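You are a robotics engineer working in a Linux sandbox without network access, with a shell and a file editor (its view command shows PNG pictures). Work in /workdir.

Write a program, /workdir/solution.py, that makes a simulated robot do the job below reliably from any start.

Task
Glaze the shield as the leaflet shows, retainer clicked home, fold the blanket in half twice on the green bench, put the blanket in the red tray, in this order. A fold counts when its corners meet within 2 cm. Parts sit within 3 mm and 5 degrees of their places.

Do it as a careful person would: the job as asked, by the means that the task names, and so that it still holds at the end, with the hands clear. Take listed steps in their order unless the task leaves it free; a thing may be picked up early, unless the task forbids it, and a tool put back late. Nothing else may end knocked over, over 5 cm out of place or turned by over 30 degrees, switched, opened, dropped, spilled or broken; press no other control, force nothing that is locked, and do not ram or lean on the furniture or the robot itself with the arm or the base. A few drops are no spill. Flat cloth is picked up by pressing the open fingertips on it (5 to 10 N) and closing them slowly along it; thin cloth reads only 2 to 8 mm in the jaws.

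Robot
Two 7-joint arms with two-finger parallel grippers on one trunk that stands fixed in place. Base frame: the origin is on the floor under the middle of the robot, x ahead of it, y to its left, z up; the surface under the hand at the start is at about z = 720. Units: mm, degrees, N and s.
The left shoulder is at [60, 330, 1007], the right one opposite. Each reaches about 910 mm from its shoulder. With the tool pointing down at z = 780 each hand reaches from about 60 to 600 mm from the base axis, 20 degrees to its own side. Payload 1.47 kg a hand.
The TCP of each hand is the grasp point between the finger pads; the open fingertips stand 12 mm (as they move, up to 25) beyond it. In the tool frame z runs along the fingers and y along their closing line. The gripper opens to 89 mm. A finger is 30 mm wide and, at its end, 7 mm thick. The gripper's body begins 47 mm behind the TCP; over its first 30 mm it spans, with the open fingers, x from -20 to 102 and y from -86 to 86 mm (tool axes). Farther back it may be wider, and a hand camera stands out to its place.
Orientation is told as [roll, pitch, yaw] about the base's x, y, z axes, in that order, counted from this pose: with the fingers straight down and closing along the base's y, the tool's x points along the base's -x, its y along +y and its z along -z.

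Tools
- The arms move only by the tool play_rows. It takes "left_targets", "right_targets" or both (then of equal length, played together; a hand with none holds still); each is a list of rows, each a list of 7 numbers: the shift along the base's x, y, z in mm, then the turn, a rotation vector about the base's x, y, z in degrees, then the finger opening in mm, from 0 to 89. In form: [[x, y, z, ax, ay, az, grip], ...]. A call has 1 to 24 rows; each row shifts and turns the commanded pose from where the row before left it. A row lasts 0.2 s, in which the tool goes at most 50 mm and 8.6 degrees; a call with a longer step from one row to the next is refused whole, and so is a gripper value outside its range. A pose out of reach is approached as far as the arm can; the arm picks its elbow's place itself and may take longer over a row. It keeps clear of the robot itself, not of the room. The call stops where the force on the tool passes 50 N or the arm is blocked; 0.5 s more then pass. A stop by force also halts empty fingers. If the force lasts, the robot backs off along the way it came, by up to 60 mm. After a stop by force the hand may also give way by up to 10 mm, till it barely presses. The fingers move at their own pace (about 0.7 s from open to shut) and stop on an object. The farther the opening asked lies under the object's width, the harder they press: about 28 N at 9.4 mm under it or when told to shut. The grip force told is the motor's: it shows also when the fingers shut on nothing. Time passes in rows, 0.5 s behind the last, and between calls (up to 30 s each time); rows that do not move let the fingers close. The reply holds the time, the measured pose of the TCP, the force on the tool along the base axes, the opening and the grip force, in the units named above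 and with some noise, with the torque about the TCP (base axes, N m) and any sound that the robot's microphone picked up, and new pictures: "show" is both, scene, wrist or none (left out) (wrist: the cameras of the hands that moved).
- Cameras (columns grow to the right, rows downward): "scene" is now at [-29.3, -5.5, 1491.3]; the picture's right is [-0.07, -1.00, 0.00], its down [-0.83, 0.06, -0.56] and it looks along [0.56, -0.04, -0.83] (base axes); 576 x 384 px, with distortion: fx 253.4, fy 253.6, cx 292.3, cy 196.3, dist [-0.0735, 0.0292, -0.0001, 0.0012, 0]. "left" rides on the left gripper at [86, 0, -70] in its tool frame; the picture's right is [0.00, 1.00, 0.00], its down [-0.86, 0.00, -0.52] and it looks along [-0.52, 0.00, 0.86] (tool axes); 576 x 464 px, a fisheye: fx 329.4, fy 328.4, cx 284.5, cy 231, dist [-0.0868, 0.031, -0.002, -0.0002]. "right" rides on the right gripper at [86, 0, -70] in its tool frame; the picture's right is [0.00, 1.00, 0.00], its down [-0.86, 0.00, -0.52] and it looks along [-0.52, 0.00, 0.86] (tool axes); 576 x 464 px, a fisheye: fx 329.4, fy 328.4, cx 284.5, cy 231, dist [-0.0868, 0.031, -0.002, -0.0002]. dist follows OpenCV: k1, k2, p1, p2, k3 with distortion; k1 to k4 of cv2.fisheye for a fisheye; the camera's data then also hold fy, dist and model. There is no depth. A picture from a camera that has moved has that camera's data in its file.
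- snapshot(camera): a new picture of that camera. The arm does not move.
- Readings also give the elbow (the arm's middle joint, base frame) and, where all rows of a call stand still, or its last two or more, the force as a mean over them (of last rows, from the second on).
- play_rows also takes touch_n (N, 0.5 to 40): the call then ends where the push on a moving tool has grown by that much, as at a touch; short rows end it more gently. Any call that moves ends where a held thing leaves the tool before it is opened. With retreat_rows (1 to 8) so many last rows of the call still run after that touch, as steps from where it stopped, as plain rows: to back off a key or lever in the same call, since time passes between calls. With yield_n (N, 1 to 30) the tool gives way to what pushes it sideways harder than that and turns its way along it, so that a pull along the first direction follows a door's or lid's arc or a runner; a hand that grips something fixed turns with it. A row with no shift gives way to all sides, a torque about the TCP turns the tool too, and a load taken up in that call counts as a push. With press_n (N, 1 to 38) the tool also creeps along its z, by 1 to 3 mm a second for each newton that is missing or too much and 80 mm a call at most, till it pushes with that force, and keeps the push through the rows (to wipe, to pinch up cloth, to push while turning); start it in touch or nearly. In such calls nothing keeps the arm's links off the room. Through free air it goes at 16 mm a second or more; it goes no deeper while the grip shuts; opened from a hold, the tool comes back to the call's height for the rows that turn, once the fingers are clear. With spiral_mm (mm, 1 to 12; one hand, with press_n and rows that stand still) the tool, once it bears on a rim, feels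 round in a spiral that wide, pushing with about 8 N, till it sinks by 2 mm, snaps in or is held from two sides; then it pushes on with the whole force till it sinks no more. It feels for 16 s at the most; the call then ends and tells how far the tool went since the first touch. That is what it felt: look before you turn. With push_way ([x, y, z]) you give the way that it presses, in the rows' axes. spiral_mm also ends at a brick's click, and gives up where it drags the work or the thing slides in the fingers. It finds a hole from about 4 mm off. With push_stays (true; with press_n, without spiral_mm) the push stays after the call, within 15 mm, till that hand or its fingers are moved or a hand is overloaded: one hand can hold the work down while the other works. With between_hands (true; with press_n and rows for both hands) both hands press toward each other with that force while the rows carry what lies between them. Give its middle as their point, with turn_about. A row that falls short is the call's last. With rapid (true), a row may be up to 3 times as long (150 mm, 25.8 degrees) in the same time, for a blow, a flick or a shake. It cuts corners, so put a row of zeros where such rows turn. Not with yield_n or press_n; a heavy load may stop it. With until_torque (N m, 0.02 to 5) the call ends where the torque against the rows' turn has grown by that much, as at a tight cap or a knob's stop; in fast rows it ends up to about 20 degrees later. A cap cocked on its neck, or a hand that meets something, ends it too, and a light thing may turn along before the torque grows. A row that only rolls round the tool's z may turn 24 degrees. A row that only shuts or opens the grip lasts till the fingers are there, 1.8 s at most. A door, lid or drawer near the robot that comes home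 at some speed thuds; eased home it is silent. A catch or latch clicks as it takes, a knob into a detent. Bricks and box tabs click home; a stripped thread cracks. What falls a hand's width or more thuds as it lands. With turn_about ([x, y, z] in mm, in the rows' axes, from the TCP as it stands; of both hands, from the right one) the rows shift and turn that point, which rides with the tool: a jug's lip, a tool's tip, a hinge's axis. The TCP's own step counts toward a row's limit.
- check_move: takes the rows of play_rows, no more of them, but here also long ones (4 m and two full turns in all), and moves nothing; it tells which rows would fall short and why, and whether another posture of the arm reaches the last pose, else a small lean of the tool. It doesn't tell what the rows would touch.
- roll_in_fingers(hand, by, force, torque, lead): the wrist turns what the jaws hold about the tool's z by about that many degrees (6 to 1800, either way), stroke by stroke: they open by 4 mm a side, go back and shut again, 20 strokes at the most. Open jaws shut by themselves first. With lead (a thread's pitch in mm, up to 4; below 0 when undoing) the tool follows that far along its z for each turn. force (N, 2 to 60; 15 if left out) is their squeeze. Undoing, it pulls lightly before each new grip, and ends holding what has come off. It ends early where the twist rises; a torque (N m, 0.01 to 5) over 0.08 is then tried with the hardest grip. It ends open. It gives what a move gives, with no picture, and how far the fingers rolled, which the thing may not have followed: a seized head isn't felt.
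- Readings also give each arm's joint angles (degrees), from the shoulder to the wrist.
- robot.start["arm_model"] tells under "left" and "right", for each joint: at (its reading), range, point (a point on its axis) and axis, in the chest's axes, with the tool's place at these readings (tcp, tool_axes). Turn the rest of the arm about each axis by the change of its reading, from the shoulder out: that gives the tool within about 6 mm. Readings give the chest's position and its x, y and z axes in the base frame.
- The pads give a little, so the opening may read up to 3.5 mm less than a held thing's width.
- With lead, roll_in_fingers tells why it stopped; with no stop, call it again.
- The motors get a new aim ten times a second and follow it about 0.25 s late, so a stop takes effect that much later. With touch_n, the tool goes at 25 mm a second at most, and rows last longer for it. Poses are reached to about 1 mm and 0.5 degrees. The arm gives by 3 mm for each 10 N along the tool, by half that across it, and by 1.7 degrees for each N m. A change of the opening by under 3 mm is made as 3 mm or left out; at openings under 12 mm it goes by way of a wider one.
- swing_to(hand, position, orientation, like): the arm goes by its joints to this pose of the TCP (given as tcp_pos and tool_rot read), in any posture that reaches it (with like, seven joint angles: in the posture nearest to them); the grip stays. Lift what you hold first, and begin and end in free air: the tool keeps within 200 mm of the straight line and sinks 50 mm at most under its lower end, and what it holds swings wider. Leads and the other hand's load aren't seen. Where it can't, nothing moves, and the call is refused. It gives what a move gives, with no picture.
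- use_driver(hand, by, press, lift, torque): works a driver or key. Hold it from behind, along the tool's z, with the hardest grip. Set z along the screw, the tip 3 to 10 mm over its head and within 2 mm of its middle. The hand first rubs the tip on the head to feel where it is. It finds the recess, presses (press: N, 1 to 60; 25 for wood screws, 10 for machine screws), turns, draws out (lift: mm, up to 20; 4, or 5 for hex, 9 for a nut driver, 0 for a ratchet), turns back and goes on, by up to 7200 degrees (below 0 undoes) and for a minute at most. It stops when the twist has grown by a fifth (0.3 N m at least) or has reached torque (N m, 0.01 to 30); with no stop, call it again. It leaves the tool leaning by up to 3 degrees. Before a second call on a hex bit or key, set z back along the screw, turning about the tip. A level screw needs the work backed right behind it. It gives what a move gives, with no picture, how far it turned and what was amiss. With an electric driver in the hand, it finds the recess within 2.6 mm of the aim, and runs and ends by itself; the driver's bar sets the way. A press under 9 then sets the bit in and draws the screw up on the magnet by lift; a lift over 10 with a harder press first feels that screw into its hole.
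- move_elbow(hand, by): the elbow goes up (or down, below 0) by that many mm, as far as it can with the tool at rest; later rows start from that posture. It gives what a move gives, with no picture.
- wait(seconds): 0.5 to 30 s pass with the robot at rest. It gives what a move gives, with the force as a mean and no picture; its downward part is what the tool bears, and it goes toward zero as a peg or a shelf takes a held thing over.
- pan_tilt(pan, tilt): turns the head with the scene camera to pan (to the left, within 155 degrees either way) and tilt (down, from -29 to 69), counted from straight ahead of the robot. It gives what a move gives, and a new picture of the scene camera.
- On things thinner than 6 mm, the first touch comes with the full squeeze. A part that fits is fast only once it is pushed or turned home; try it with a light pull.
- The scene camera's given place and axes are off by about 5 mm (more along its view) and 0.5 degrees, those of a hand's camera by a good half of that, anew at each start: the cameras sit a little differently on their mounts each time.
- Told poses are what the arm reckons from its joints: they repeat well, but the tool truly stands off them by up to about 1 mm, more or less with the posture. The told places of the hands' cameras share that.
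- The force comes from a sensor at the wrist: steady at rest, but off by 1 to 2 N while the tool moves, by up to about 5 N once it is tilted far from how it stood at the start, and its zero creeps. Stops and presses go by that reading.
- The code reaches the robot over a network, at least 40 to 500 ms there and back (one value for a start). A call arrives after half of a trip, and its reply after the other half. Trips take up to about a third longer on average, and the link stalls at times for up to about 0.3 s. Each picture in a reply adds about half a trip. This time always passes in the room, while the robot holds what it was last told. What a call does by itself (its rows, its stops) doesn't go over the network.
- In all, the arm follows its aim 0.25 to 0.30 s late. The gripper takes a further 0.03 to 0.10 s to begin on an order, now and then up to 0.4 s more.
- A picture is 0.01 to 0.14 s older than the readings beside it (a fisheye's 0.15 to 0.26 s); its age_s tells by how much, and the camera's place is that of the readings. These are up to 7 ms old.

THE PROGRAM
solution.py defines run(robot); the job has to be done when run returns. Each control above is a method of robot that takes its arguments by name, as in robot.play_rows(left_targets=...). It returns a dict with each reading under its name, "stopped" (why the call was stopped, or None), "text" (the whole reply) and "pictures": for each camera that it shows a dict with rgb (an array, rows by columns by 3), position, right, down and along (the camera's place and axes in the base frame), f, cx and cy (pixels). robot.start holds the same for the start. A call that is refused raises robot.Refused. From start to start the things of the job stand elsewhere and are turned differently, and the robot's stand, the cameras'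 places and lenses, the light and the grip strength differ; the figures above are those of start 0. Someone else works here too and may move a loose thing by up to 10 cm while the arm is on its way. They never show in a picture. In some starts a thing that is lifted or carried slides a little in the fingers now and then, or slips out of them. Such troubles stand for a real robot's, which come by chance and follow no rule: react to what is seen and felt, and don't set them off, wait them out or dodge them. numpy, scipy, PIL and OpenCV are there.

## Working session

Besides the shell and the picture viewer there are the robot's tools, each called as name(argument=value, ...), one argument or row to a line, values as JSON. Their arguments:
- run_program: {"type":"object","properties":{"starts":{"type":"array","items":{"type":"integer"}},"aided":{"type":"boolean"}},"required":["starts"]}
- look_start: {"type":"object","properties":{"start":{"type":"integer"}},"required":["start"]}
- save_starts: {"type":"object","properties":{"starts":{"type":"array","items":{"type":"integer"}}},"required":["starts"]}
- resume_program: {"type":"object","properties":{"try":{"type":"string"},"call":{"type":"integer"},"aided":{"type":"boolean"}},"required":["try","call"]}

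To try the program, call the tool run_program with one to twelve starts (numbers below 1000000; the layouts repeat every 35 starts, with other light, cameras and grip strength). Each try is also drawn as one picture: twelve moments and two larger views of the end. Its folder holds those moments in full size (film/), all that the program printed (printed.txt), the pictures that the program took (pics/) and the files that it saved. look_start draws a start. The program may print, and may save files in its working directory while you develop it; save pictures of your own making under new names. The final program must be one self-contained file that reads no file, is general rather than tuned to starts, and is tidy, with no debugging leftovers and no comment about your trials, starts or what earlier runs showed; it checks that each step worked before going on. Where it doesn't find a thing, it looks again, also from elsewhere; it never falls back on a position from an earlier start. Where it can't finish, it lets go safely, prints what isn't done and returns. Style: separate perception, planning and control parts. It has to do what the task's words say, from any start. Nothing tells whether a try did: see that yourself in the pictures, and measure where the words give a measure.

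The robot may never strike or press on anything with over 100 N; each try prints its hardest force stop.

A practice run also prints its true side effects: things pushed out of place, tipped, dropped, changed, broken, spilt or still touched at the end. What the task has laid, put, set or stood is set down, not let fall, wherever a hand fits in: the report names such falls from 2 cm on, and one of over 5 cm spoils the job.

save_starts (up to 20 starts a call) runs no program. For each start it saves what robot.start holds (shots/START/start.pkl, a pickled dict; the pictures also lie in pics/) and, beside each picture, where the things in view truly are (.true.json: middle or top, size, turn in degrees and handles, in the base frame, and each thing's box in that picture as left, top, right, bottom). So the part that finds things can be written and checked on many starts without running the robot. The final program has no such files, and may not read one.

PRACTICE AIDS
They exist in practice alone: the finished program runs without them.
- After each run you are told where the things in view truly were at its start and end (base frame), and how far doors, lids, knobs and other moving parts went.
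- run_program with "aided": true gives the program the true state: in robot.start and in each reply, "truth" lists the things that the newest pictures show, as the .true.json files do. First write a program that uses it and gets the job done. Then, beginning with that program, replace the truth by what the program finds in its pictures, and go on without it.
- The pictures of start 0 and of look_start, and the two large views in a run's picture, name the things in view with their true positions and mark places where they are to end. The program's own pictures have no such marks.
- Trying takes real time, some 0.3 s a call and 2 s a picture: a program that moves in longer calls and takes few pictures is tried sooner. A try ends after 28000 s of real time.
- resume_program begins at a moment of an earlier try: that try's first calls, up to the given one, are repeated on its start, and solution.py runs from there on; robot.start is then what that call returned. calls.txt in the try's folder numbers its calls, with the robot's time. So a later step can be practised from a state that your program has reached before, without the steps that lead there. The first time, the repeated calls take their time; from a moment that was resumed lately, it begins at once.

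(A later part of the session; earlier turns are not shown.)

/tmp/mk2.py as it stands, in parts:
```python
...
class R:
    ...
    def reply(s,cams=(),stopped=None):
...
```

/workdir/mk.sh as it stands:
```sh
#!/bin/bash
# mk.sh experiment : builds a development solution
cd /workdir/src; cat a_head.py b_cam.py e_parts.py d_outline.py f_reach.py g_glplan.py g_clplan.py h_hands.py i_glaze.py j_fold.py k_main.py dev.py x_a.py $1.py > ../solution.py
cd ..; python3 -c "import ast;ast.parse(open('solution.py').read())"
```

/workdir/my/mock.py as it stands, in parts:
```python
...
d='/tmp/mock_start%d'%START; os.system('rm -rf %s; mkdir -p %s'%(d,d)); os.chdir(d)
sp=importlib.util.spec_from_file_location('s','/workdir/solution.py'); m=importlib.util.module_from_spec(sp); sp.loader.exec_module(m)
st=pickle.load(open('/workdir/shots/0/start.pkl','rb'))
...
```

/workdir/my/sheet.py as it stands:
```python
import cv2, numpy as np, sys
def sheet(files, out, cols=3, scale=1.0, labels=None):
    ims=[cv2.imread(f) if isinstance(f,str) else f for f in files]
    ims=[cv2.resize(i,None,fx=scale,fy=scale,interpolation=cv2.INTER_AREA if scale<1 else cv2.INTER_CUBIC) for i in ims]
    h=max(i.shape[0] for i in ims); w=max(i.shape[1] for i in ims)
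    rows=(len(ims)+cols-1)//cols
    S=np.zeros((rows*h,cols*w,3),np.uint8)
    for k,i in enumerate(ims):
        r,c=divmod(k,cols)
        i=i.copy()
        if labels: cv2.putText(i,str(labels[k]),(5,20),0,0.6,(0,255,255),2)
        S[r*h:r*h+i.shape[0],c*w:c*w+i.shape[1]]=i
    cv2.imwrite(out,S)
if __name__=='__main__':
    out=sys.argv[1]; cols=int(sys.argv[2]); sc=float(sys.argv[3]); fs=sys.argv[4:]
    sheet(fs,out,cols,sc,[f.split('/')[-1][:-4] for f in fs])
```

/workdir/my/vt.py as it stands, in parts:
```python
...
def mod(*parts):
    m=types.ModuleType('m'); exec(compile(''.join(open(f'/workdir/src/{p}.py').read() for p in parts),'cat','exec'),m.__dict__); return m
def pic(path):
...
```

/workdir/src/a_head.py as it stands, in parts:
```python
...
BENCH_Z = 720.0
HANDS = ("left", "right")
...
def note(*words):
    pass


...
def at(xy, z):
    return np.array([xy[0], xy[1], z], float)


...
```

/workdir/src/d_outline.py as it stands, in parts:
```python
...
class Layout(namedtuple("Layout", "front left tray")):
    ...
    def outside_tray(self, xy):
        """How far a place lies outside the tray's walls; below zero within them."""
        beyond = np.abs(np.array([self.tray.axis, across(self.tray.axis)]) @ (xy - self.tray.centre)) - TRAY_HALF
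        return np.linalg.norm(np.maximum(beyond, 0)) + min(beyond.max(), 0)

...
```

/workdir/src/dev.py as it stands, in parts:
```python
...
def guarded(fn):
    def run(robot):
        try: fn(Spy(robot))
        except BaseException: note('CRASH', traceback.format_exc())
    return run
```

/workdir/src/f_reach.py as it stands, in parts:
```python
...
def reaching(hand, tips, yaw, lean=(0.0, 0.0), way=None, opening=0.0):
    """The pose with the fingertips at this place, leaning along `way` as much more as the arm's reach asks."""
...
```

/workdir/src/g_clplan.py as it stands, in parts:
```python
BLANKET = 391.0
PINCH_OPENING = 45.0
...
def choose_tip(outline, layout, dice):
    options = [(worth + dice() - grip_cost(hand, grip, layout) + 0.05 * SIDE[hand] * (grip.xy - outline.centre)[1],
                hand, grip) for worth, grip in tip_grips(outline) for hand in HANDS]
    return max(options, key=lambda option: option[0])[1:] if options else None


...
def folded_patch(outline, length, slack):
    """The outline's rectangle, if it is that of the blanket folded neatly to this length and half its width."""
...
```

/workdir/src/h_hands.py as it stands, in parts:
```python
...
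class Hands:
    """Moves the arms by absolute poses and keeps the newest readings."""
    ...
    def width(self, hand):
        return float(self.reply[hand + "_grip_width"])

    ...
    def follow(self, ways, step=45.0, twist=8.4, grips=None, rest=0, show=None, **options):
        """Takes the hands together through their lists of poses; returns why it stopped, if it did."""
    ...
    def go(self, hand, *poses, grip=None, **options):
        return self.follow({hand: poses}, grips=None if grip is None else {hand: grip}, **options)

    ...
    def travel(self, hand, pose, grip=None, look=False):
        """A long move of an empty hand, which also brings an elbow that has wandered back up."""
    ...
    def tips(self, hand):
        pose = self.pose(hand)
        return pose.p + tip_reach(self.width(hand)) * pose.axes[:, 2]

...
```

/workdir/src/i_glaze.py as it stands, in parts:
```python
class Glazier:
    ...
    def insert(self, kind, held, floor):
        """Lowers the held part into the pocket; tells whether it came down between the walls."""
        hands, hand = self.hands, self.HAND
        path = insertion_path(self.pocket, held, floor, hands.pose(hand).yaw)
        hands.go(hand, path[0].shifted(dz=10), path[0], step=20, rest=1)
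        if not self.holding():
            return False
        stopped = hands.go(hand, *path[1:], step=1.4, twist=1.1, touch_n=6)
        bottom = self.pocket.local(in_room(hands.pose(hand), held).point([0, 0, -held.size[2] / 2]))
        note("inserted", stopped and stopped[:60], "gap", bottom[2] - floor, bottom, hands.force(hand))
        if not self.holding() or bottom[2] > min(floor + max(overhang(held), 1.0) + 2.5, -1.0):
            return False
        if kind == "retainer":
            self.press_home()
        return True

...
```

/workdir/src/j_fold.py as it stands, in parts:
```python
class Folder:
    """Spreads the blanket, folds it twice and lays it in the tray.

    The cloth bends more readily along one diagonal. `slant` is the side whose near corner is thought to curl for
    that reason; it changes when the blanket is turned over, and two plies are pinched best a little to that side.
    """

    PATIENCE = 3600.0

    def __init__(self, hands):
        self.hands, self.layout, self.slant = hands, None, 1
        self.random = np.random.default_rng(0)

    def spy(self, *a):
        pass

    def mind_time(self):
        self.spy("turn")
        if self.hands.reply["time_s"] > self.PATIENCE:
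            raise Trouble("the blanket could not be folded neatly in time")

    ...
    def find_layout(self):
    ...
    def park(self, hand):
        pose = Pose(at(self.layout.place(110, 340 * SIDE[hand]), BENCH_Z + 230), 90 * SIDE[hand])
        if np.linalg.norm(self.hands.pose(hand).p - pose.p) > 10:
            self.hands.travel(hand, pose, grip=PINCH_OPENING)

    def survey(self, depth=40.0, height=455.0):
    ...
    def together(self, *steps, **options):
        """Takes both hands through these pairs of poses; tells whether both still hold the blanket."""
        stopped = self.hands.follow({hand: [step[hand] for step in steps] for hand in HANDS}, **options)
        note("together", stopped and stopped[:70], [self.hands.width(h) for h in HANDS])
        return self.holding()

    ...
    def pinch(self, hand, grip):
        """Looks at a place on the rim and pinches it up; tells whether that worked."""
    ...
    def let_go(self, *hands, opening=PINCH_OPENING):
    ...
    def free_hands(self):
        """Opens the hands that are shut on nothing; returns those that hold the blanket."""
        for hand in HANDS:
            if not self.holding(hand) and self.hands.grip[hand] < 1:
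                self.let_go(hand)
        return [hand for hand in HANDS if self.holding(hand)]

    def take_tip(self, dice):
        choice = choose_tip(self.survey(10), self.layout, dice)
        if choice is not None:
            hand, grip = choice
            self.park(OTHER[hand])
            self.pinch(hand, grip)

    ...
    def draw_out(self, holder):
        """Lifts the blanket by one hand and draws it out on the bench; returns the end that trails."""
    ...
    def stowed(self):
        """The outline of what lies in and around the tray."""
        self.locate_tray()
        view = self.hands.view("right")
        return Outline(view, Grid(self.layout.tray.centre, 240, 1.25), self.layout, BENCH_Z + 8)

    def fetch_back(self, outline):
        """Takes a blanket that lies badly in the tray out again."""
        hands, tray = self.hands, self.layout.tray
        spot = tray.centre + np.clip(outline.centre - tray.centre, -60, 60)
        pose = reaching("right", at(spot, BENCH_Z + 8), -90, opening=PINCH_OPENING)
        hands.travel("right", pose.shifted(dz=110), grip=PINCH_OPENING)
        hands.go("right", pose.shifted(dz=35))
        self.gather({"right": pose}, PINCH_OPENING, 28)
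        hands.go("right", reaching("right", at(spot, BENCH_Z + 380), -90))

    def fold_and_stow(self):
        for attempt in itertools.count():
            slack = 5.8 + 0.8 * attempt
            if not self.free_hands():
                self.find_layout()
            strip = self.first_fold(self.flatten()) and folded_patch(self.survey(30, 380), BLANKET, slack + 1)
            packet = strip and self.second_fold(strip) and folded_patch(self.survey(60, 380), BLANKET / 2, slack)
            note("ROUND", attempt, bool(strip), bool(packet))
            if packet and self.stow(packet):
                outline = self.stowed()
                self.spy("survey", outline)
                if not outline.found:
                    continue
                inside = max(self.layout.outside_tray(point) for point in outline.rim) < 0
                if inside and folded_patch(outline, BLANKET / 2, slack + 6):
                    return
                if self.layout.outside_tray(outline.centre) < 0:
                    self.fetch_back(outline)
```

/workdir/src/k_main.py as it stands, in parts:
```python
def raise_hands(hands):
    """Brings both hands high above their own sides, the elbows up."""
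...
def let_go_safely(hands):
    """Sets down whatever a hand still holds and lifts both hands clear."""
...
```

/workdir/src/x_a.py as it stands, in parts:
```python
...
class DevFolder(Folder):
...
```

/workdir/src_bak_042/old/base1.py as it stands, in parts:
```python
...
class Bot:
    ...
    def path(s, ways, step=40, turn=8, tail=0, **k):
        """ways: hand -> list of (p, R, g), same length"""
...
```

```bash
cd /workdir; cat src/b_cam.py src/e_parts.py src/g_glplan.py
```

```text
# -------------------------------------------------------------- perception

class Grid:
    """A level window on the bench, as a picture whose rows run along `ahead` and columns to its left."""

    def __init__(self, centre, half, step, yaw=0.0):
        self.centre, self.step = np.array(centre[:2], float), step
        self.axes = np.array([towards(yaw), towards(yaw + 90)])
        self.shape = tuple(2 * int(round(h / step)) + 1 for h in np.broadcast_to(half, 2))
        self.middle = (np.array(self.shape) - 1) / 2
        self.xy = self.place(np.moveaxis(np.indices(self.shape), 0, -1))

    def place(self, cell):
        return self.centre + ((np.asarray(cell, float) - self.middle) * self.step) @ self.axes

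    def cell(self, xy):
        return (np.asarray(xy, float)[..., :2] - self.centre) @ self.axes.T / self.step + self.middle

    def points(self, z):
        return np.dstack([self.xy, np.full(self.shape, float(z))])


class View:
    """One picture with its camera model."""

    def __init__(self, picture):
        self.rgb = np.asarray(picture["rgb"], np.float32)
        self.origin = np.array(picture["position"], float)
        u, _, vt = np.linalg.svd(np.array([picture["right"], picture["down"], picture["along"]], float))
        self.axes = u @ vt
        self.focal = np.array([picture["f"], picture.get("fy", picture["f"])], float)
        self.centre = np.array([picture["cx"], picture["cy"]], float)
        self.dist = np.array(picture.get("dist", np.zeros(5)), float)
        self.fisheye = picture.get("model") == "fisheye"

    def remounted(self, mount):
        """The same picture from a camera shifted (mm) and turned (degrees) along its own axes."""
        other = copy.copy(self)
        other.origin, other.axes = self.origin + mount[:3] @ self.axes, turn(mount[3:]) @ self.axes
        return other

    def project(self, points):
        x, y, z = np.moveaxis((np.asarray(points, float) - self.origin) @ self.axes.T, -1, 0)
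        k = self.dist
        if self.fisheye:
            r = np.hypot(x, y) + 1e-9
            t = np.minimum(np.arctan2(r, z), 1.5)
            gain = t * (1 + t ** 2 * (k[0] + t ** 2 * (k[1] + t ** 2 * (k[2] + t ** 2 * k[3])))) / r
            flat = x * gain, y * gain
        else:
            x, y = (np.clip(v / np.maximum(z, 1e-3), -2, 2) for v in (x, y))
            r2 = x * x + y * y
            gain = 1 + r2 * (k[0] + r2 * (k[1] + r2 * k[4]))
            flat = (x * gain + 2 * k[2] * x * y + k[3] * (r2 + 2 * x * x),
                    y * gain + 2 * k[3] * x * y + k[2] * (r2 + 2 * y * y))
        return np.stack(flat, -1) * self.focal + self.centre

    def sample(self, points, image=None):
        """The picture's values at a 2-d array of points; zero outside the picture."""
        uv = self.project(points).astype(np.float32)
        return cv2.remap(self.rgb if image is None else image, uv[..., 0], uv[..., 1], cv2.INTER_LINEAR)

    def top(self, grid, z, image=None):
        return self.sample(grid.points(z), image)


def hues(rgb, blur=0.8):
    """Log ratios of red to green and of green to blue, and the brightness."""
    soft = cv2.GaussianBlur(rgb, (0, 0), blur) + 3.0
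    logs = np.log(soft)
    return logs[..., 0] - logs[..., 1], logs[..., 1] - logs[..., 2], soft.max(-1)


def colour_classes(rgb):
    """Masks of the bench's, the blanket's, the tray's, the mat's and the retainer's colours."""
    rg, gb, bright = hues(rgb)
    lit = bright > 22
    green = lit & (rg < 0.02) & (gb > 0.14) & (gb < 0.6)
    if green.sum() > 0.03 * green.size:
        rg = rg - np.clip(np.median(rg[green]) + 0.13, -0.1, 0.1)
        gb = gb - np.clip(np.median(gb[green]) - 0.31, -0.1, 0.1)
        lit = bright > np.where(rg > 0.2, 0.55, 0.35) * np.median(bright[green])
    yellow = lit & (gb > 0.75) & (rg < 0.42) & (gb > 0.45 + 2.2 * rg)
    red = lit & (rg > 0.75) & (gb < 0.62 * rg)
    mat = lit & (rg > 0.36) & (rg <= 0.75) & (gb < 0.62 * rg)
    cloth = lit & (rg > 0.2) & (rg + gb > 0.56) & ~yellow & ~red & ~mat
    bench = lit & (rg <= 0.2) & (gb - rg > 0.22) & (gb < 0.75)
    return dict(bench=bench, cloth=cloth, red=red, mat=mat, yellow=yellow)


def disc(radius):
    size = 2 * int(round(radius)) + 1
    return cv2.getStructuringElement(cv2.MORPH_ELLIPSE, (size, size))


def opened(mask, radius):
    return cv2.morphologyEx(mask.astype(np.uint8), cv2.MORPH_OPEN, disc(radius)) > 0


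def largest_blob(mask):
    labels, count = ndimage.label(mask)
    if not count:
        return mask
    return labels == 1 + np.argmax(np.bincount(labels.ravel())[1:])



PART_SIZE = {"cover": (108, 50, 2), "filter": (108, 50, 3), "retainer": (108, 50, 13), "pocket": (115, 57, 0)}
RIM_Z = BENCH_Z + 24.0
POCKET_DEPTH = 11.0
NOTCH = 20.0

# Each pattern is a list of rectangular bands: inner and outer distance from the part's edge, and weight.
PATTERNS = {"cover": [(-25, -1, 1.0), (2, 9, -1.0)],
            "filter": [(-25, -1, 1.0), (2, 9, -1.0)],
            "retainer": [(-7, 0, 1.0), (-25, -12, -0.5), (5, 12, -0.5)],
            "pocket": [(-3.5, 0, 1.0), (2, 10, -1.0)]}


def ramp(value, low, high):
    return np.clip((value - low) / (high - low), 0, 1)


def bench_colour(view):
    green = colour_classes(view.rgb)["bench"]
    return np.median(view.rgb[green], 0) if green.mean() > 0.03 else None


def likeness(rgb, kind, bench):
    """How much each pixel looks like this kind of part, from 0 to 1."""
    r, g, b = np.moveaxis((cv2.GaussianBlur(rgb, (0, 0), 0.7) + 2) / (bench + 2), -1, 0)
    if kind == "cover":
        like = ramp(b, 0.68, 0.88) * ramp(b / g, 1.0, 1.1) * ramp(r / b, 1.5, 1.25)
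    elif kind == "filter":
        like = ramp(g * g / (b * r), 1.1, 1.3) * ramp(g / r, 0.9, 1.02) * ramp(g, 0.12, 0.2) * ramp(g / b, 0.85, 1.0)
    elif kind == "retainer":
        like = ramp(g / b, 1.15, 1.5) * ramp(g * g / (b * r), 0.9, 1.08) * ramp(r / g, 1.0, 1.2) * ramp(r, 0.3, 0.5)
    else:
        like = ramp(g, 0.45, 1.0)
    return like.astype(np.float32)


def clutter(view, bench):
    """Where the picture shows the lenses' stand or a loose part."""
    parts = [likeness(view.rgb, kind, bench) > 0.7 for kind in ("cover", "filter", "retainer")]
    return opened(np.any([colour_classes(view.rgb)["cloth"], *parts], 0), 2).astype(np.float32)


def match(views, kind, bench, grid, z, yaws):
    """How well the kind's pattern fits at each cell of the grid, and at which yaw."""
    seen = np.mean([view.top(grid, z, likeness(view.rgb, kind, bench)) for view in views], 0).astype(np.float32)
    half = np.array(PART_SIZE[kind][:2]) / 2
    cells = Grid((0, 0), np.hypot(*(half + 12)), grid.step, heading(grid.axes[0])).xy
    scores = []
    for yaw in yaws:
        beyond = (np.abs(cells @ np.array([towards(yaw), towards(yaw + 90)]).T) - half).max(-1)
        kernel = 0
        for inner, outer, weight in PATTERNS[kind]:
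            band = ramp(np.minimum(beyond - inner, outer - beyond), -grid.step / 2, grid.step / 2)
            kernel = kernel + weight * band / band.sum()
        scores.append(cv2.filter2D(seen, -1, kernel.astype(np.float32), borderType=cv2.BORDER_REPLICATE))
    return np.max(scores, 0), np.asarray(yaws)[np.argmax(scores, 0)]


def candidates(views, kind, bench, grid, heights, yaws=range(0, 180, 5), least=0.35):
    """Level boxes where the kind's pattern fits, the best first."""
    found = []
    for z in heights:
        score, yaw = match(views, kind, bench, grid, z, yaws)
        peaks = (score == ndimage.maximum_filter(score, int(40 / grid.step))) & (score > least)
        found += [(score[cell], Box.level(at(grid.place(cell), z), yaw[cell], PART_SIZE[kind]))
                  for cell in zip(*np.nonzero(peaks))]
    kept = []
    for score, box in sorted(found, key=lambda pair: -pair[0]):
        if all(np.linalg.norm((box.centre - other.centre)[:2]) > 35 for _, other in kept):
            kept.append((score, box))
    return kept


def edge_marks(box, kind, eye):
    """Points on the edges that bound the box as seen from `eye`, in its own axes, with their outward ways."""
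    half, eye = box.size / 2, box.local(eye)
    points, ways = [], []
    for axis, sign in itertools.product((0, 1), (-1, 1)):
        for along in np.linspace(4 - half[1 - axis], half[1 - axis] - 4, (14, 26)[axis]):
            if kind != "pocket" or axis == 0 or abs(along) > NOTCH + 3:
                point = np.array([along, along, -half[2] if sign * eye[axis] > half[axis] else half[2]])
                point[axis] = sign * half[axis]
                points.append(point)
                ways.append(sign * np.eye(3)[axis])
    return np.array(points), np.array(ways)


def find_edges(view, like, box, kind, scope):
    """Where the picture shows each mark's edge, looking `scope` mm to both sides of it."""
    marks, ways = edge_marks(box, kind, view.origin)
    pixels = view.project(box.point(marks))
    tangents = view.project(box.point(marks + np.cross([0, 0, 1], ways))) - pixels
    normals = tangents[:, ::-1] * [1, -1] / np.linalg.norm(tangents, axis=1, keepdims=True)
    scale = np.sum((view.project(box.point(marks + ways)) - pixels) * normals, 1, keepdims=True)
    normals, steps = normals * np.sign(scale), np.arange(-30, 30.1, 0.25)
    lines = (pixels[:, None] + normals[:, None] * steps[:, None]).astype(np.float32)

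    def slope(image, blur):
        profile = np.mean([cv2.remap(image, *np.moveaxis(lines + (k * tangents[:, None]).astype(np.float32), -1, 0),
                                     cv2.INTER_LINEAR, borderMode=cv2.BORDER_REPLICATE) for k in (-1.2, 0, 1.2)], 0)
        return ndimage.gaussian_filter1d(profile, 4 * blur, axis=1, order=1) * 10 * blur

    drop = -slope(like, 1.2)
    if kind == "filter" and scope < 5:
        clarity = np.linalg.norm(slope(np.log(view.rgb + 8), 0.7), axis=-1)
        strength = clarity * (0.5 + 0.5 * ramp(drop, 0.02, 0.1))
    else:
        clarity = drop
        strength = np.linalg.norm(slope(view.rgb, 0.6), axis=-1) * ramp(drop, 0.02, 0.1) if scope <= 1 else drop
    nearness = np.maximum(1 - (steps / np.maximum(scope * np.abs(scale), 1.5)) ** 2, 0)
    best = np.argmax(strength * nearness ** 0.15, 1)
    height, width = like.shape
    good = (clarity[np.arange(len(best)), best] > 0.12) & np.all((pixels > 4) & (pixels < (width - 4, height - 4)), 1)
    return marks, normals, pixels + normals * steps[best, None], good


def fit_box(views, kind, bench, box, slack, mount_slack=None, usable=None, scopes=(7, 4, 2, 1)):
    """Fits a box, and the camera's mount if asked, to the edges in the views.

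    `slack` tells how far each of the six changes is expected to go. Returns the box, the change of the
    mount and the share of the marks that lie on an edge."""
    slack = np.r_[slack, np.zeros(6) if mount_slack is None else mount_slack, 0.4]
    free, change = slack > 0, np.zeros(13)
    likes = [likeness(view.rgb, kind, bench) for view in views]

    def misses(values, edges):
        change[free] = values
        moved, mount, bloom = box.changed(change[:6]), change[6:12], change[12]
        return [np.sum((view.remounted(mount).project(moved.point(marks)) - seen) * normals, 1) + bloom
                for view, (marks, normals, seen, _) in zip(views, edges)]

    for scope in scopes:
        edges = [find_edges(view.remounted(change[6:12]), like, box.changed(change[:6]), kind, scope)
                 for view, like in zip(views, likes)]
        marks, good = (np.concatenate([edge[k] for edge in edges]) for k in (0, 3))
        wanted = np.ones(len(marks), bool) if usable is None else usable(marks)
        noise = 0.35 * scope

        def cost(values):
            off = np.concatenate(misses(values, edges))[good & wanted] / noise
            return np.r_[np.sign(off) * np.sqrt(np.log1p(off ** 2)), 2 * values / slack[free]]

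        change[free] = optimize.least_squares(cost, change[free].copy(), max_nfev=25).x
    on_edge = good & (np.abs(np.concatenate(misses(change[free].copy(), edges))) < 1.0)
    return box.changed(change[:6]), change[6:12], float(on_edge[wanted].mean())


def locate_pocket(view, bench, guess, rise=0.0):
    """The pocket near a guess, its height known to within `rise`, and the share of its edges that were seen."""
    starts = candidates([view], "pocket", bench, Grid(guess.centre, 110, 1.5), [guess.centre[2]],
                        guess.yaw + np.arange(-10, 11, 2.5), least=0.3)
    starts = [guess] + [box for _, box in starts[:1] if np.linalg.norm(box.centre - guess.centre) < 30]
    fits = [fit_box([view], "pocket", bench, start, [12, 12, rise, 0, 0, 5], scopes=(10, 7, 4, 2, 1))
            for start in starts]
    return max(fits, key=lambda fit: fit[2])[::2]


def locate_part(views, kind, bench, guess):
    """The part's pose near a guess, however it is tilted, and the share of its edges that were seen."""
    heights = guess.centre[2] + np.arange(-12, 25, 6)
    starts = candidates(views, kind, bench, Grid(guess.centre, 110, 1.5), heights[heights > BENCH_Z], least=0.2)
    starts.sort(key=lambda pair: np.linalg.norm((pair[1].centre - guess.centre)[:2]) - 100 * pair[0])
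    best, most = None, 0.0
    for (_, start), (roll, pitch) in itertools.product(starts[:2], itertools.product((0, -20, 20), (0, -15, 15))):
        box, _, share = fit_box(views, kind, bench, start.changed([0, 0, 0, roll, pitch, 0]), [15, 15, 15, 20, 15, 15],
                                scopes=(10, 6, 4, 3, 2, 1))
        if share > most + 0.03 and box.centre[2] > BENCH_Z - 3 and box.tilt < 60:
            best, most = box, share
        if most > 0.88:
            break
    return best, most


def locate_held(view, kind, bench, guess):
    """The part between the fingers, which may have slid or tipped in them."""
    best, most = guess, 0.0
    for shift, pitch in itertools.product((0, -10, 10), (0, -12, 12)):
        box, _, share = fit_box([view], kind, bench, guess.changed([shift, 0, 0, 0, pitch, 0]), [6, 0.5, 3, 2, 4, 0.4],
                                usable=lambda marks: (marks[:, 0] < -20) | (marks[:, 0] > 53))
        if share > most + 0.08:
            best, most = box, share
        if most > 0.8:
            break
    return best, most


PLAY = 0.5
GRIP_WIDTH = 50.0
FINGER_HALF = 15.0
STAND_Z = BENCH_Z + 13.0


def beyond_shell(pocket, points):
    """How far outside the rim of the shield's hollow shell these points lie, seen from above."""
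    along, back, _ = np.moveaxis(pocket.local(points) * (1, np.sign(pocket.axes[0, 1]), 1), -1, 0)
    along, back = np.abs(along) - 47, np.abs(back - 42) - 69
    return np.hypot(np.maximum(along, 0), np.maximum(back, 0)) + np.minimum(np.maximum(along, back), 0) - 55


def shield_height(pocket, points):
    """How high the shell and the pocket's walls stand under these points."""
    gap, local = beyond_shell(pocket, points), np.abs(pocket.local(points)[..., :2])
    on_wall = np.abs((local - pocket.size[:2] / 2).max(-1) + 1.5) < 2.0
    shell = np.where(gap < 3, BENCH_Z + 6 + 37 * ramp(gap, -32, 0), 0.0)
    return np.where(on_wall & (local[..., 0] > NOTCH), pocket.centre[2], shell)


def is_thin(part):
    return part.size[2] < 8


def on_stand(part, pocket):
    """Whether a lens lies level on its rib, with room under both its long edges."""
    return (is_thin(part) and part.tilt < 4 and abs(part.centre[2] - STAND_Z) < 3.5
            and beyond_shell(pocket, part.centre) > 30)


def grasp_pose(hand, part, shift, sink, dip):
    """The fingers astride the part's long edges, `shift` from its middle and `sink` below its underside.

    With `dip` they lean about their closing line, so that a corner of each gets right down to the ground."""
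    pitch = np.clip(np.degrees(np.arcsin(part.axes[2, 0])), -25, 25)
    uphill_back = part.yaw + 180 * (pitch > 0)
    middle = middle_yaw(hand, part.centre)
    yaw = workable_yaw(hand, part.centre, part.yaw, middle + wrap(uphill_back - middle) * (abs(pitch) > 8))
    lean = towards(part.yaw) * pitch * (abs(pitch) > 2) + towards(yaw) * dip
    pose = Pose(part.point([shift, 0, 0]) + at(towards(yaw), 0) * FINGER_HALF * (dip > 0), yaw, lean)
    sink += max((part.point([shift, side, -part.size[2] / 2]) - pose.p) @ pose.axes[:, 2] for side in (-25, 25))
    return pose.shifted(*(pose.axes[:, 2] * (sink - tip_reach(GRIP_WIDTH))))


def plan_grasps(hand, part, pocket, cluttered):
    """Grips at which the fingers clear the shield, the best first. `cluttered` tells where other things lie."""
    thin, seated = is_thin(part), on_stand(part, pocket)
    rolled = thin and part.tilt >= 4 and beyond_shell(pocket, part.centre) > 0
    dip = 15.0 * (thin and part.tilt < 4 and not seated)
    x, y = np.meshgrid(np.arange(-16, 16.1, 2), np.r_[-39:-24:1.0, 25:40:1.0])

    def soles(shift):
        pose = grasp_pose(hand, part, shift, 0.0 if thin else -8.0, dip)
        return pose.p + np.dstack([x, y, np.full(x.shape, tip_reach(GRIP_WIDTH))]) @ pose.axes.T

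    def clash(shift):
        return (shield_height(pocket, soles(shift)) - soles(shift)[..., 2]).max()

    def crowding(shift):
        low = (soles(shift)[..., 2] < STAND_Z - 2) & (np.abs(y) > 28) & thin & (not seated)
        return ramp(np.mean(low * cluttered(np.dstack([soles(shift)[..., :2], np.full(x.shape, STAND_Z)]))), 0.02, 0.4)

    def merit(shift):
        return -max(clash(shift), -3) - 0.03 * abs(shift) + 3 * (rolled and abs(shift) > 54) - 7 * crowding(shift)

    shifts = []
    for shift in sorted(range(-56, 57, 4), key=merit, reverse=True):
        if clash(shift) < 1.5 and all(abs(shift - other) > 20 for other in shifts):
            shifts.append(shift)
    sink = -5.0 if not thin else 2.0 if seated else 6.0
    return [grasp_pose(hand, part, shift, sink, dip) for shift in shifts[:4]]


def above_stack(pose, pocket, floor):
    """The same grip, raised as far as it takes to leave alone what is seated in the pocket."""
    tips = pocket.local(pose.p + np.array([[x, 0, tip_reach(GRIP_WIDTH)] for x in (-15, 15)]) @ pose.axes.T)
    in_notches = np.linalg.norm(tips.mean(0)[:2]) < 20
    return pose.shifted(dz=max(floor + 0.7 - tips[:, 2].min(), 0) * in_notches)


def drag_shift(part, pocket, home):
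    """The way to slide a part that cannot be gripped where it lies."""
    gap = beyond_shell(pocket, part.centre)
    if gap < 0:
        return 25 * unit((pocket.centre - part.centre)[:2])
    if is_thin(part) and part.tilt >= 4 and 8 < np.linalg.norm((home.centre - part.centre)[:2]) < 70:
        return (home.centre - part.centre)[:2]
    ways = [towards(angle) for angle in range(0, 360, 15)]
    return (45 if gap < 90 else -25) * max(ways, key=lambda way: beyond_shell(pocket, part.centre + at(10 * way, 0)))


def in_tool(pose, part):
    """The part in the tool's axes, its long axis pointing away from the camera."""
    part = part.facing(pose.yaw)
    return Box((part.centre - pose.p) @ pose.axes, pose.axes.T @ part.axes, part.size)


def in_room(pose, held):
    return Box(pose.p + pose.axes @ held.centre, pose.axes @ held.axes, held.size)


def tool_for(held, centre, axes, near_yaw):
    """The tool's pose that puts the held part there."""
    tool_axes = axes @ held.axes.T
    return Pose.of(centre - tool_axes @ held.centre, tool_axes, near_yaw)


def overhang(held):
    """How far the fingertips stand out under the held part."""
    return max(tip_reach(GRIP_WIDTH) - held.point([0, side, -held.size[2] / 2])[2] for side in (-25, 25))


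def held_squarely(held):
    """Whether the fingers would pass through the pocket's notches and bring the part down to its seat."""
    slant = np.degrees(np.arccos(min(abs(held.axes[2, 2]), 1)))
    return abs(held.centre[0]) < 3.0 and slant < 5 and overhang(held) < 4.3


def insertion_path(pocket, held, floor, yaw):
    """One corner dips into the pocket and slides into the pocket's corner; then the part is levelled and sunk."""
    corner = held.size / 2 * (-1, 1, -1)

    def tool(inset, height, pitch, roll):
        axes = pocket.axes @ turn([-roll, -pitch, 0])
        place = pocket.point([corner[0] - PLAY + inset, corner[1] + PLAY - inset, height])
        return tool_for(held, place - axes @ corner, axes, yaw)

    return [tool(2.0, 5, 2.5, 5), tool(2.0, -3, 2.5, 5), tool(-0.6, -3, 2.5, 5), tool(-0.8, -3, 0, 5),
            tool(-1.0, -3, 0, 0), tool(-0.6, floor - 3, 0, 0)]
```

```bash
cd /workdir; python3 - <<'E'
p='src/j_fold.py'; s=open(p).read()
s=s.replace('''    PATIENCE = 3600.0
''','''    PATIENCE = 2400.0
''')
s=s.replace('''    def mind_time(self):
        self.spy("turn")
        if self.hands.reply["time_s"] > self.PATIENCE:''','''    def mind_time(self, needed=0.0):
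        self.spy("turn")
        if self.hands.reply["time_s"] + needed > self.PATIENCE:''')
s=s.replace('''        choice = choose_tip(self.survey(10), self.layout, dice)
        if choice is not None:
            hand, grip = choice
''','''        outline = self.survey(10)
        choice = choose_tip(outline, self.layout, dice)
        if self.layout.outside_tray(outline.centre) < -30:
            self.fetch_back(outline)
        elif choice is not None:
            hand, grip = choice
''')
s=s.replace('''        pose = reaching("right", at(spot, BENCH_Z + 8), -90, opening=PINCH_OPENING)
        hands.travel(''','''        pose = reaching("right", at(spot, BENCH_Z + 8), -90, opening=PINCH_OPENING)
        self.park("left")
        hands.travel(''')
s=s.replace('''folded_patch(outline, BLANKET / 2, slack + 6):
                    return
                if self.layout.outside_tray(outline.centre) < 0:
''','''folded_patch(outline, BLANKET / 2, slack + 1):
                    return
                self.mind_time(300)
                if self.layout.outside_tray(outline.centre) < 0:
''')
s=s.replace('''        stopped = self.hands.follow({hand: [step[hand] for step in steps] for hand in HANDS}, **options)
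        note("together", stopped and stopped[:70], [self.hands.width(h) for h in HANDS])
''','''        self.hands.follow({hand: [step[hand] for step in steps] for hand in HANDS}, **options)
        note("together", (self.hands.reply["stopped"] or "")[:70], [self.hands.width(h) for h in HANDS])
''')
open(p,'w').write(s)
p='src/i_glaze.py'; s=open(p).read()
s=s.replace('''        stopped = hands.go(hand, *path[1:], step=1.4, twist=1.1, touch_n=6)
''','''        hands.go(hand, *path[1:], step=1.4, twist=1.1, touch_n=6)
''').replace('''note("inserted", stopped and stopped[:60], "gap"''','''note("inserted", (hands.reply["stopped"] or "")[:60], "gap"''')
open(p,'w').write(s)
E
cat > src/x_30.py <<'E'

def experiment(robot):
    H = Hands(robot); raise_hands(H); F = DevFolder(H); F.find_layout()
    for _ in range(3):
        if not F.free_hands(): F.take_tip(lambda: 0)
    h = F.free_hands()[0]
    if h == 'left':
        tip = F.draw_out('left'); F.pinch('right', tip); F.let_go('left'); F.park('left')
    c = F.layout.tray.centre
    H.go('right', reaching('right', at(H.tips('right'), BENCH_Z + 450), -90), reaching('right', at(c + (0, -110), BENCH_Z + 470), -90), rest=4)
    H.go('right', reaching('right', at(c + (0, -30), BENCH_Z + 380), -90), reaching('right', at(c + (0, 40), BENCH_Z + 220), -90), reaching('right', at(c + (0, -40), BENCH_Z + 50), -90), step=30)
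    F.let_go('right')
    o = F.stowed(); F.spy('survey', o); note('in tray', F.layout.outside_tray(o.centre))
    if START % 2: F.fetch_back(o)
    else: F.find_layout(); F.take_tip(lambda: 0)
    note('held', H.width('right')); F.spy('placed')
    tip = F.draw_out('right'); F.spy('placed')
    note('tip', tip, tip is not None and F.pinch('left', tip)); F.spy('placed')
    let_go_safely(H)
run = guarded(experiment)
E
./mk.sh x_30
```

```text
(no output)
```

run_program(
  starts=[0,1,2,3],
  aided=true,
)

```text
start 0: the program ran to its end; ended at 155 s after 60 calls; force stops 0; side effects: none; picture: runs/043_start0/film.png
truly, at the start (base frame, mm): cover lens middle [377.0, 225.0, 733.0], turned -5.0 degrees; cover lens middle [385.0, 390.0, 733.0], turned 0.0 degrees; filter lens middle [394.0, 313.0, 733.0], turned -3.0 degrees; lens retainer middle [421.0, 121.0, 726.0], turned 42.0 degrees; blanket middle [597.0, -117.0, 742.0], its own corners [[621.0, -40.0, 721.0], [708.0, -153.0, 722.0], [467.0, -163.0, 721.0], [516.0, -3.0, 721.0]], 23% lying open; green bench top [645.0, -20.0, 720.0], turned -90.0 degrees; blanket tray top [560.0, -410.0, 724.0], turned -90.0 degrees; red tray middle [560.0, -410.0, 737.0], turned -90.0 degrees; hand shield middle [656.0, 315.0, 744.0], turned -90.0 degrees
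truly, at the end (base frame, mm): cover lens middle [377.0, 225.0, 733.0], turned -5.0 degrees; cover lens middle [385.0, 390.0, 733.0], turned 0.0 degrees; filter lens middle [394.0, 313.0, 733.0], turned -3.0 degrees; lens retainer middle [421.0, 121.0, 726.0], turned 42.0 degrees; blanket middle [475.0, -210.0, 743.0], its own corners [[442.0, -197.0, 721.0], [496.0, -268.0, 763.0], [474.0, -264.0, 721.0], [411.0, -37.0, 721.0]], 20% lying open; green bench top [645.0, -20.0, 720.0], turned -90.0 degrees; blanket tray top [560.0, -410.0, 724.0], turned -90.0 degrees; red tray middle [560.0, -410.0, 737.0], turned -90.0 degrees; leaflet middle [890.0, -256.0, 853.0], turned -91.0 degrees

start 1: the program ran to its end; ended at 111 s after 43 calls; force stops 0; side effects: none; picture: runs/043_start1/film.png
truly, at the start (base frame, mm): cover lens middle [433.0, 214.0, 733.0], turned 7.0 degrees; cover lens middle [437.0, 389.0, 733.0], turned -3.0 degrees; filter lens middle [435.0, 305.0, 733.0], turned 0.0 degrees; lens retainer middle [488.0, 111.0, 726.0], turned -4.0 degrees; blanket middle [554.0, -92.0, 741.0], its own corners [[569.0, -10.0, 721.0], [670.0, -113.0, 721.0], [469.0, -205.0, 721.0], [435.0, -8.0, 722.0]], 27% lying open; green bench top [695.0, -20.0, 720.0], turned -90.0 degrees; blanket tray top [610.0, -410.0, 724.0], turned -90.0 degrees; hand shield middle [706.0, 315.0, 744.0], turned -90.0 degrees
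truly, at the end (base frame, mm): cover lens middle [433.0, 214.0, 733.0], turned 7.0 degrees; cover lens middle [437.0, 389.0, 733.0], turned -3.0 degrees; filter lens middle [435.0, 305.0, 733.0], turned 0.0 degrees; lens retainer middle [484.0, 136.0, 726.0], turned 16.0 degrees; blanket middle [512.0, -63.0, 731.0], its own corners [[588.0, 71.0, 721.0], [534.0, -18.0, 725.0], [544.0, -271.0, 739.0], [556.0, 20.0, 721.0]], 29% lying open; green bench top [695.0, -20.0, 720.0], turned -90.0 degrees; blanket tray top [610.0, -410.0, 724.0], turned -90.0 degrees; red tray middle [610.0, -410.0, 737.0], turned -90.0 degrees; hand shield middle [706.0, 315.0, 744.0], turned -90.0 degrees; leaflet middle [891.0, -392.0, 853.0], turned -91.0 degrees

start 2: the program ran to its end; ended at 128 s after 55 calls; force stops 0; side effects: none; picture: runs/043_start2/film.png
truly, at the start (base frame, mm): cover lens middle [441.0, 328.0, 733.0], turned 0.0 degrees; cover lens middle [437.0, 484.0, 733.0], turned -4.0 degrees; filter lens middle [443.0, 403.0, 733.0], turned 4.0 degrees; lens retainer middle [491.0, 211.0, 726.0], turned 3.0 degrees; blanket middle [612.0, -17.0, 739.0], its own corners [[651.0, 53.0, 721.0], [747.0, -46.0, 721.0], [519.0, -109.0, 721.0], [543.0, 121.0, 722.0]], 33% lying open; green bench top [695.0, 80.0, 720.0], turned -90.0 degrees; blanket tray top [610.0, -310.0, 724.0], turned -90.0 degrees; hand shield middle [706.0, 415.0, 744.0], turned -90.0 degrees
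truly, at the end (base frame, mm): cover lens middle [441.0, 328.0, 733.0], turned 0.0 degrees; cover lens middle [437.0, 484.0, 733.0], turned -4.0 degrees; filter lens middle [443.0, 403.0, 733.0], turned 4.0 degrees; lens retainer middle [485.0, 98.0, 726.0], turned 1.0 degrees; blanket middle [532.0, -127.0, 745.0], its own corners [[513.0, -144.0, 721.0], [435.0, -151.0, 749.0], [581.0, -61.0, 727.0], [540.0, -30.0, 721.0]], 16% lying open; green bench top [695.0, 80.0, 720.0], turned -90.0 degrees; blanket tray top [610.0, -310.0, 724.0], turned -90.0 degrees; hand shield middle [706.0, 415.0, 744.0], turned -90.0 degrees; red tray middle [610.0, -310.0, 737.0], turned -90.0 degrees; leaflet middle [869.0, -281.0, 853.0], turned -92.0 degrees

start 3: the program ran to its end; ended at 109 s after 46 calls; force stops 0; side effects: none; picture: runs/043_start3/film.png
truly, at the start (base frame, mm): cover lens middle [397.0, 322.0, 733.0], turned 0.0 degrees; cover lens middle [378.0, 491.0, 733.0], turned -3.0 degrees; filter lens middle [385.0, 405.0, 733.0], turned 0.0 degrees; lens retainer middle [469.0, 208.0, 726.0], turned -16.0 degrees; blanket middle [582.0, -11.0, 739.0], its own corners [[601.0, 52.0, 721.0], [700.0, -44.0, 724.0], [485.0, -77.0, 721.0], [461.0, 114.0, 721.0]], 32% lying open; green bench top [645.0, 80.0, 720.0], turned -90.0 degrees; blanket tray top [560.0, -310.0, 724.0], turned -90.0 degrees; hand shield middle [656.0, 415.0, 744.0], turned -90.0 degrees; red tray middle [560.0, -310.0, 737.0], turned -90.0 degrees
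truly, at the end (base frame, mm): cover lens middle [397.0, 322.0, 733.0], turned 0.0 degrees; cover lens middle [378.0, 491.0, 733.0], turned -3.0 degrees; filter lens middle [385.0, 405.0, 733.0], turned 0.0 degrees; lens retainer middle [529.0, 71.0, 726.0], turned 25.0 degrees; blanket middle [473.0, -94.0, 743.0], its own corners [[434.0, 17.0, 721.0], [401.0, -181.0, 762.0], [502.0, -95.0, 739.0], [497.0, -34.0, 721.0]], 15% lying open; green bench top [645.0, 80.0, 720.0], turned -90.0 degrees; blanket tray top [560.0, -310.0, 724.0], turned -90.0 degrees; hand shield middle [656.0, 415.0, 744.0], turned -90.0 degrees; red tray middle [560.0, -310.0, 737.0], turned -90.0 degrees; leaflet middle [852.0, -173.0, 853.0], turned -85.0 degrees
```

```bash
cd /workdir; for s in 0 1 2 3; do echo == $s; cut -c1-200 runs/043_start$s/log.txt | tail -14; done
```

```text
== 0
## survey call 9 t 22.80 w 26 [[621, -40, 721], [708, -153, 722], [467, -163, 721], [516, -3, 721]] [142, 241, 167, 111, 197, 243] [241.1 215.6] 0.75
pinch [('left', [539.0, -25.0, 743.0], [0.0, 0.0], 2.9)]
pinch [('right', [464.0, -129.0, 743.0], [0.0, 0.0], 3.2)]
## survey call 29 t 76.60 w 224 [[505, -423, 739], [583, -412, 752], [531, -473, 725], [604, -409, 725]] [78, 80, 97, 99, 56, 21] [225.8 163.9] 0.77
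in tray -107.26
layout Layout(front=np.float64(285.4781044124713), left=np.float64(204.1047808333263), tray=Patch(centre=array([ 559.2, -411.2]), axis=array([0., 1.]), size=array([267., 267.]), fill=np.float64(0.4951
## survey call 36 t 92.50 w 246 [[505, -423, 739], [583, -412, 752], [531, -473, 725], [604, -409, 725]] [78, 80, 97, 99, 56, 21] [210. 123.] 0.71
pinch [('right', [552.0, -365.0, 751.0], [0.0, 0.0], 10.2)]
held 10.20
## placed call 44 t 109.80 w 306 [[550, -442, 871], [572, -402, 1088], [540, -446, 928], [481, -322, 829]] [45, 54, 137, 138, 10, 121] [395. 304. 927.] [ 551. -364. 1100.]
## placed call 48 t 120.60 w 355 [[441, -199, 725], [498, -264, 850], [476, -264, 722], [409, -22, 723]] [86, 22, 251, 179, 73, 257] [475.  62. 937.] [ 476. -227.  860.]
pinch [('left', [431.0, -44.0, 743.0], [0.0, 0.0], 2.6)]
tip Grip(xy=array([406.9, -18.8]), inward=array([ 0.6, -0.8]), kind='corner') True
## placed call 54 t 131.70 w 393 [[441, -199, 725], [498, -264, 850], [476, -264, 722], [425, -42, 736]] [86, 22, 227, 157, 73, 233] [432. -43. 745.] [ 476. -227.  860.]
== 1
layout Layout(front=np.float64(335.60889910188035), left=np.float64(197.00106273049218), tray=Patch(centre=array([ 612.1, -413.4]), axis=array([0., 1.]), size=array([267., 267.]), fill=np.float64(0.93
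## survey call 9 t 19.50 w 23 [[569, -10, 721], [670, -113, 721], [469, -205, 721], [435, -8, 722]] [144, 221, 199, 134, 219, 257] [252.2 246.1] 0.69
pinch [('right', [512.0, -219.0, 743.0], [0.0, 0.0], 4.1)]
## survey call 20 t 50.20 w 115 [[598, -491, 726], [523, -350, 733], [613, -473, 734], [590, -474, 730]] [159, 152, 23, 18, 23, 140] [185.3 180.9] 0.76
in tray -127.78
pinch [('right', [615.0, -407.0, 751.0], [0.0, 0.0], 2.4)]
held 2.40
## placed call 27 t 70.50 w 194 [[552, -433, 727], [611, -314, 872], [667, -372, 1062], [604, -477, 738]] [132, 80, 122, 68, 130, 163] [445. 298. 927.] [ 615. -406. 1100.]
## placed call 31 t 80.80 w 233 [[582, 61, 721], [523, -31, 729], [589, -257, 819], [549, 15, 721]] [109, 235, 274, 56, 318, 52] [526.  57. 937.] [ 526. -231.  861.]
pinch [('left', [544.0, 93.0, 743.0], [0.0, 0.0], 3.6)]
tip Grip(xy=array([576.5, 124.6]), inward=array([-0.4, -0.9]), kind='corner') True
## placed call 37 t 91.30 w 276 [[587, 88, 733], [537, -6, 743], [574, -272, 816], [556, 29, 721]] [106, 268, 301, 66, 360, 39] [544.  94. 756.] [ 526. -231.  861.]
== 2
layout Layout(front=np.float64(332.5843941658121), left=np.float64(303.06156505314374), tray=Patch(centre=array([ 608.8, -307. ]), axis=array([0., 1.]), size=array([267., 267.]), fill=np.float64(0.946
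## survey call 9 t 21.80 w 24 [[651, 53, 721], [747, -46, 721], [519, -109, 721], [543, 121, 722]] [137, 236, 231, 127, 208, 263] [299.4 246.4] 0.72
pinch [('left', [540.0, 90.0, 743.0], [0.0, 0.0], 2.4)]
pinch [('right', [510.0, -97.0, 743.0], [0.0, 0.0], 3.6)]
## survey call 30 t 73.10 w 199 [[575, -278, 725], [619, -340, 764], [623, -242, 725], [670, -439, 728]] [76, 98, 202, 186, 60, 111] [241.6 178.9] 0.69
in tray -113.38
layout Layout(front=np.float64(333.8595058919431), left=np.float64(304.34505111293055), tray=Patch(centre=array([ 609.4, -308.3]), axis=array([1., 0.]), size=array([270., 267.]), fill=np.float64(0.488
## survey call 37 t 87.40 w 219 [[575, -278, 725], [619, -340, 764], [623, -242, 725], [670, -439, 728]] [76, 98, 202, 186, 60, 111] [172.5 109.5] 0.59
pinch [('right', [626.0, -276.0, 751.0], [0.0, 0.0], 3.6)]
held 3.60
## placed call 45 t 104.10 w 287 [[601, -331, 935], [561, -329, 1055], [676, -227, 960], [631, -296, 849]] [40, 153, 82, 46, 128, 77] [444. 405. 928.] [ 627. -276. 1099.]
## placed call 49 t 113.60 w 345 [[509, -144, 721], [457, -135, 777], [561, -62, 730], [523, -36, 721]] [52, 127, 46, 108, 97, 118] [524. 164. 937.] [ 522. -125.  860.]
tip Grip(xy=array([625.1, 305.1]), inward=array([ 0.2, -1. ]), kind='edge') False
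## placed call 51 t 116.60 w 360 [[509, -144, 721], [456, -135, 778], [561, -62, 730], [523, -36, 721]] [53, 127, 46, 108, 97, 119] [657. 305. 847.] [ 522. -125.  860.]
== 3
layout Layout(front=np.float64(279.61003083854354), left=np.float64(294.8210320276636), tray=Patch(centre=array([ 554.4, -312.8]), axis=array([-1.,  0.]), size=array([267., 267.]), fill=np.float64(0.8
## survey call 9 t 22.60 w 24 [[601, 52, 721], [700, -44, 724], [485, -77, 721], [461, 114, 721]] [137, 217, 192, 153, 173, 286] [277.6 244.5] 0.76
pinch [('left', [476.0, 84.0, 743.0], [0.0, 0.0], 2.4)]
pinch [('right', [596.0, -55.0, 743.0], [0.0, 0.0], 2.4)]
## survey call 29 t 70.70 w 187 [[572, -210, 725], [558, -350, 764], [608, -347, 729], [565, -373, 725]] [140, 50, 50, 163, 141, 24] [241.8 178. ] 0.74
in tray -113.68
pinch [('right', [562.0, -334.0, 751.0], [0.0, 0.0], 5.2)]
held 5.20
## placed call 36 t 83.60 w 240 [[529, -243, 916], [524, -384, 1109], [583, -296, 1030], [590, -318, 848]] [141, 105, 23, 96, 75, 93] [390. 399. 926.] [ 562. -334. 1100.]
## placed call 40 t 93.40 w 284 [[434, 13, 721], [422, -206, 832], [481, -83, 793], [500, -34, 721]] [219, 136, 52, 81, 106, 188] [470. 158. 937.] [ 469. -130.  860.]
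tip Grip(xy=array([623.6, 297.6]), inward=array([ 0.1, -1. ]), kind='edge') False
## placed call 42 t 96.80 w 299 [[434, 13, 721], [422, -206, 832], [481, -83, 793], [500, -34, 721]] [219, 136, 52, 81, 106, 188] [593. 288. 847.] [ 470. -131.  860.]
```

```bash
cd /workdir; cat > tidy.py <<'E'
"""Builds the final solution.py from src/: no notes, no spies."""
import ast, re
parts = 'a_head b_cam e_parts d_outline f_reach g_glplan g_clplan h_hands i_glaze j_fold k_main'.split()
text = ''.join(open(f'/workdir/src/{p}.py').read() for p in parts)
lines, drop = text.split('\n'), set()
for node in ast.walk(ast.parse(text)):
    if isinstance(node, ast.Expr) and isinstance(node.value, ast.Call):
        f = node.value.func
        if getattr(f, 'id', None) == 'note' or getattr(f, 'attr', None) == 'spy':
            drop |= set(range(node.lineno - 1, node.end_lineno))
    if isinstance(node, ast.FunctionDef) and node.name in ('note', 'spy'):
        drop |= set(range(node.lineno - 1, node.end_lineno + 1))
text = '\n'.join(l for k, l in enumerate(lines) if k not in drop)
text = re.sub(r'\n{4,}', '\n\n\n', text)
text = re.sub(r'\n+(# -{8,} \w+)\n+', r'\n\n\n\1\n\n', text)
ast.parse(text)
open('/workdir/solution.py', 'w').write(text)
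E
python3 tidy.py; wc solution.py; python3 -m pyflakes solution.py; python3 -m pycodestyle --max-line-length=120 solution.py | head; awk 'length>120{print FILENAME":"FNR": "length": "$0}' solution.py; python3 - <<'E'
import ast,re,collections
t=open('/workdir/solution.py').read(); T=ast.parse(t)
names=[n.name for n in ast.walk(T) if isinstance(n,(ast.FunctionDef,ast.ClassDef))]+[x.id for n in T.body if isinstance(n,ast.Assign) for x in n.targets if isinstance(x,ast.Name)]
print([n for n in names if len(re.findall(r'\b'+n+r'\b',t))<2])
for f in ast.walk(T):
    if isinstance(f,ast.FunctionDef):
        st={n.id for n in ast.walk(f) if isinstance(n,ast.Name) and isinstance(n.ctx,ast.Store)}|{a.arg for a in f.args.args}
        ld={n.id for n in ast.walk(f) if isinstance(n,ast.Name) and isinstance(n.ctx,ast.Load)}
        if st-ld-{'_','self'}: print(f.name,st-ld-{'_','self'})
E
```

```text
 1951 10895 94034 solution.py
solution.py:928: 124:                            90 + 90 * SIDE[hand] + angle, (0, lean * (hand == "right")), np.array([0, -SIDE[hand]]), opening)
solution.py:1546: 127:         self.hands.go(hand, *(reaching(hand, at(self.layout.place(190, aside * SIDE[hand]), BENCH_Z + height), 90 * SIDE[hand])
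['force']
python3.13: No module named pyflakes
python3.13: No module named pycodestyle
```

```bash
cd /workdir; ls runs/043_start2/v runs/043_start3/v | grep png | tr '\n' ' '; python3 my/sheet.py /tmp/s.png 3 0.9 runs/043_start2/v/048_left.png runs/043_start2/v/049_left.png runs/043_start2/v/050_left.png runs/043_start3/v/039_left.png runs/043_start3/v/040_left.png runs/043_start3/v/041_left.png
```

```text
003_left.png 005_left.png 007_right.png 009_left.png 010_left.png 017_right.png 018_right.png 030_right.png 032_left.png 033_left.png 035_right.png 037_left.png 045_left.png 045_right.png 048_left.png 049_left.png 049_right.png 050_left.png 051_left.png 051_right.png 003_left.png 005_left.png 007_right.png 009_left.png 010_left.png 016_right.png 017_right.png 029_right.png 036_left.png 036_right.png 039_left.png 040_left.png 040_right.png 041_left.png 042_left.png 042_right.png 
```

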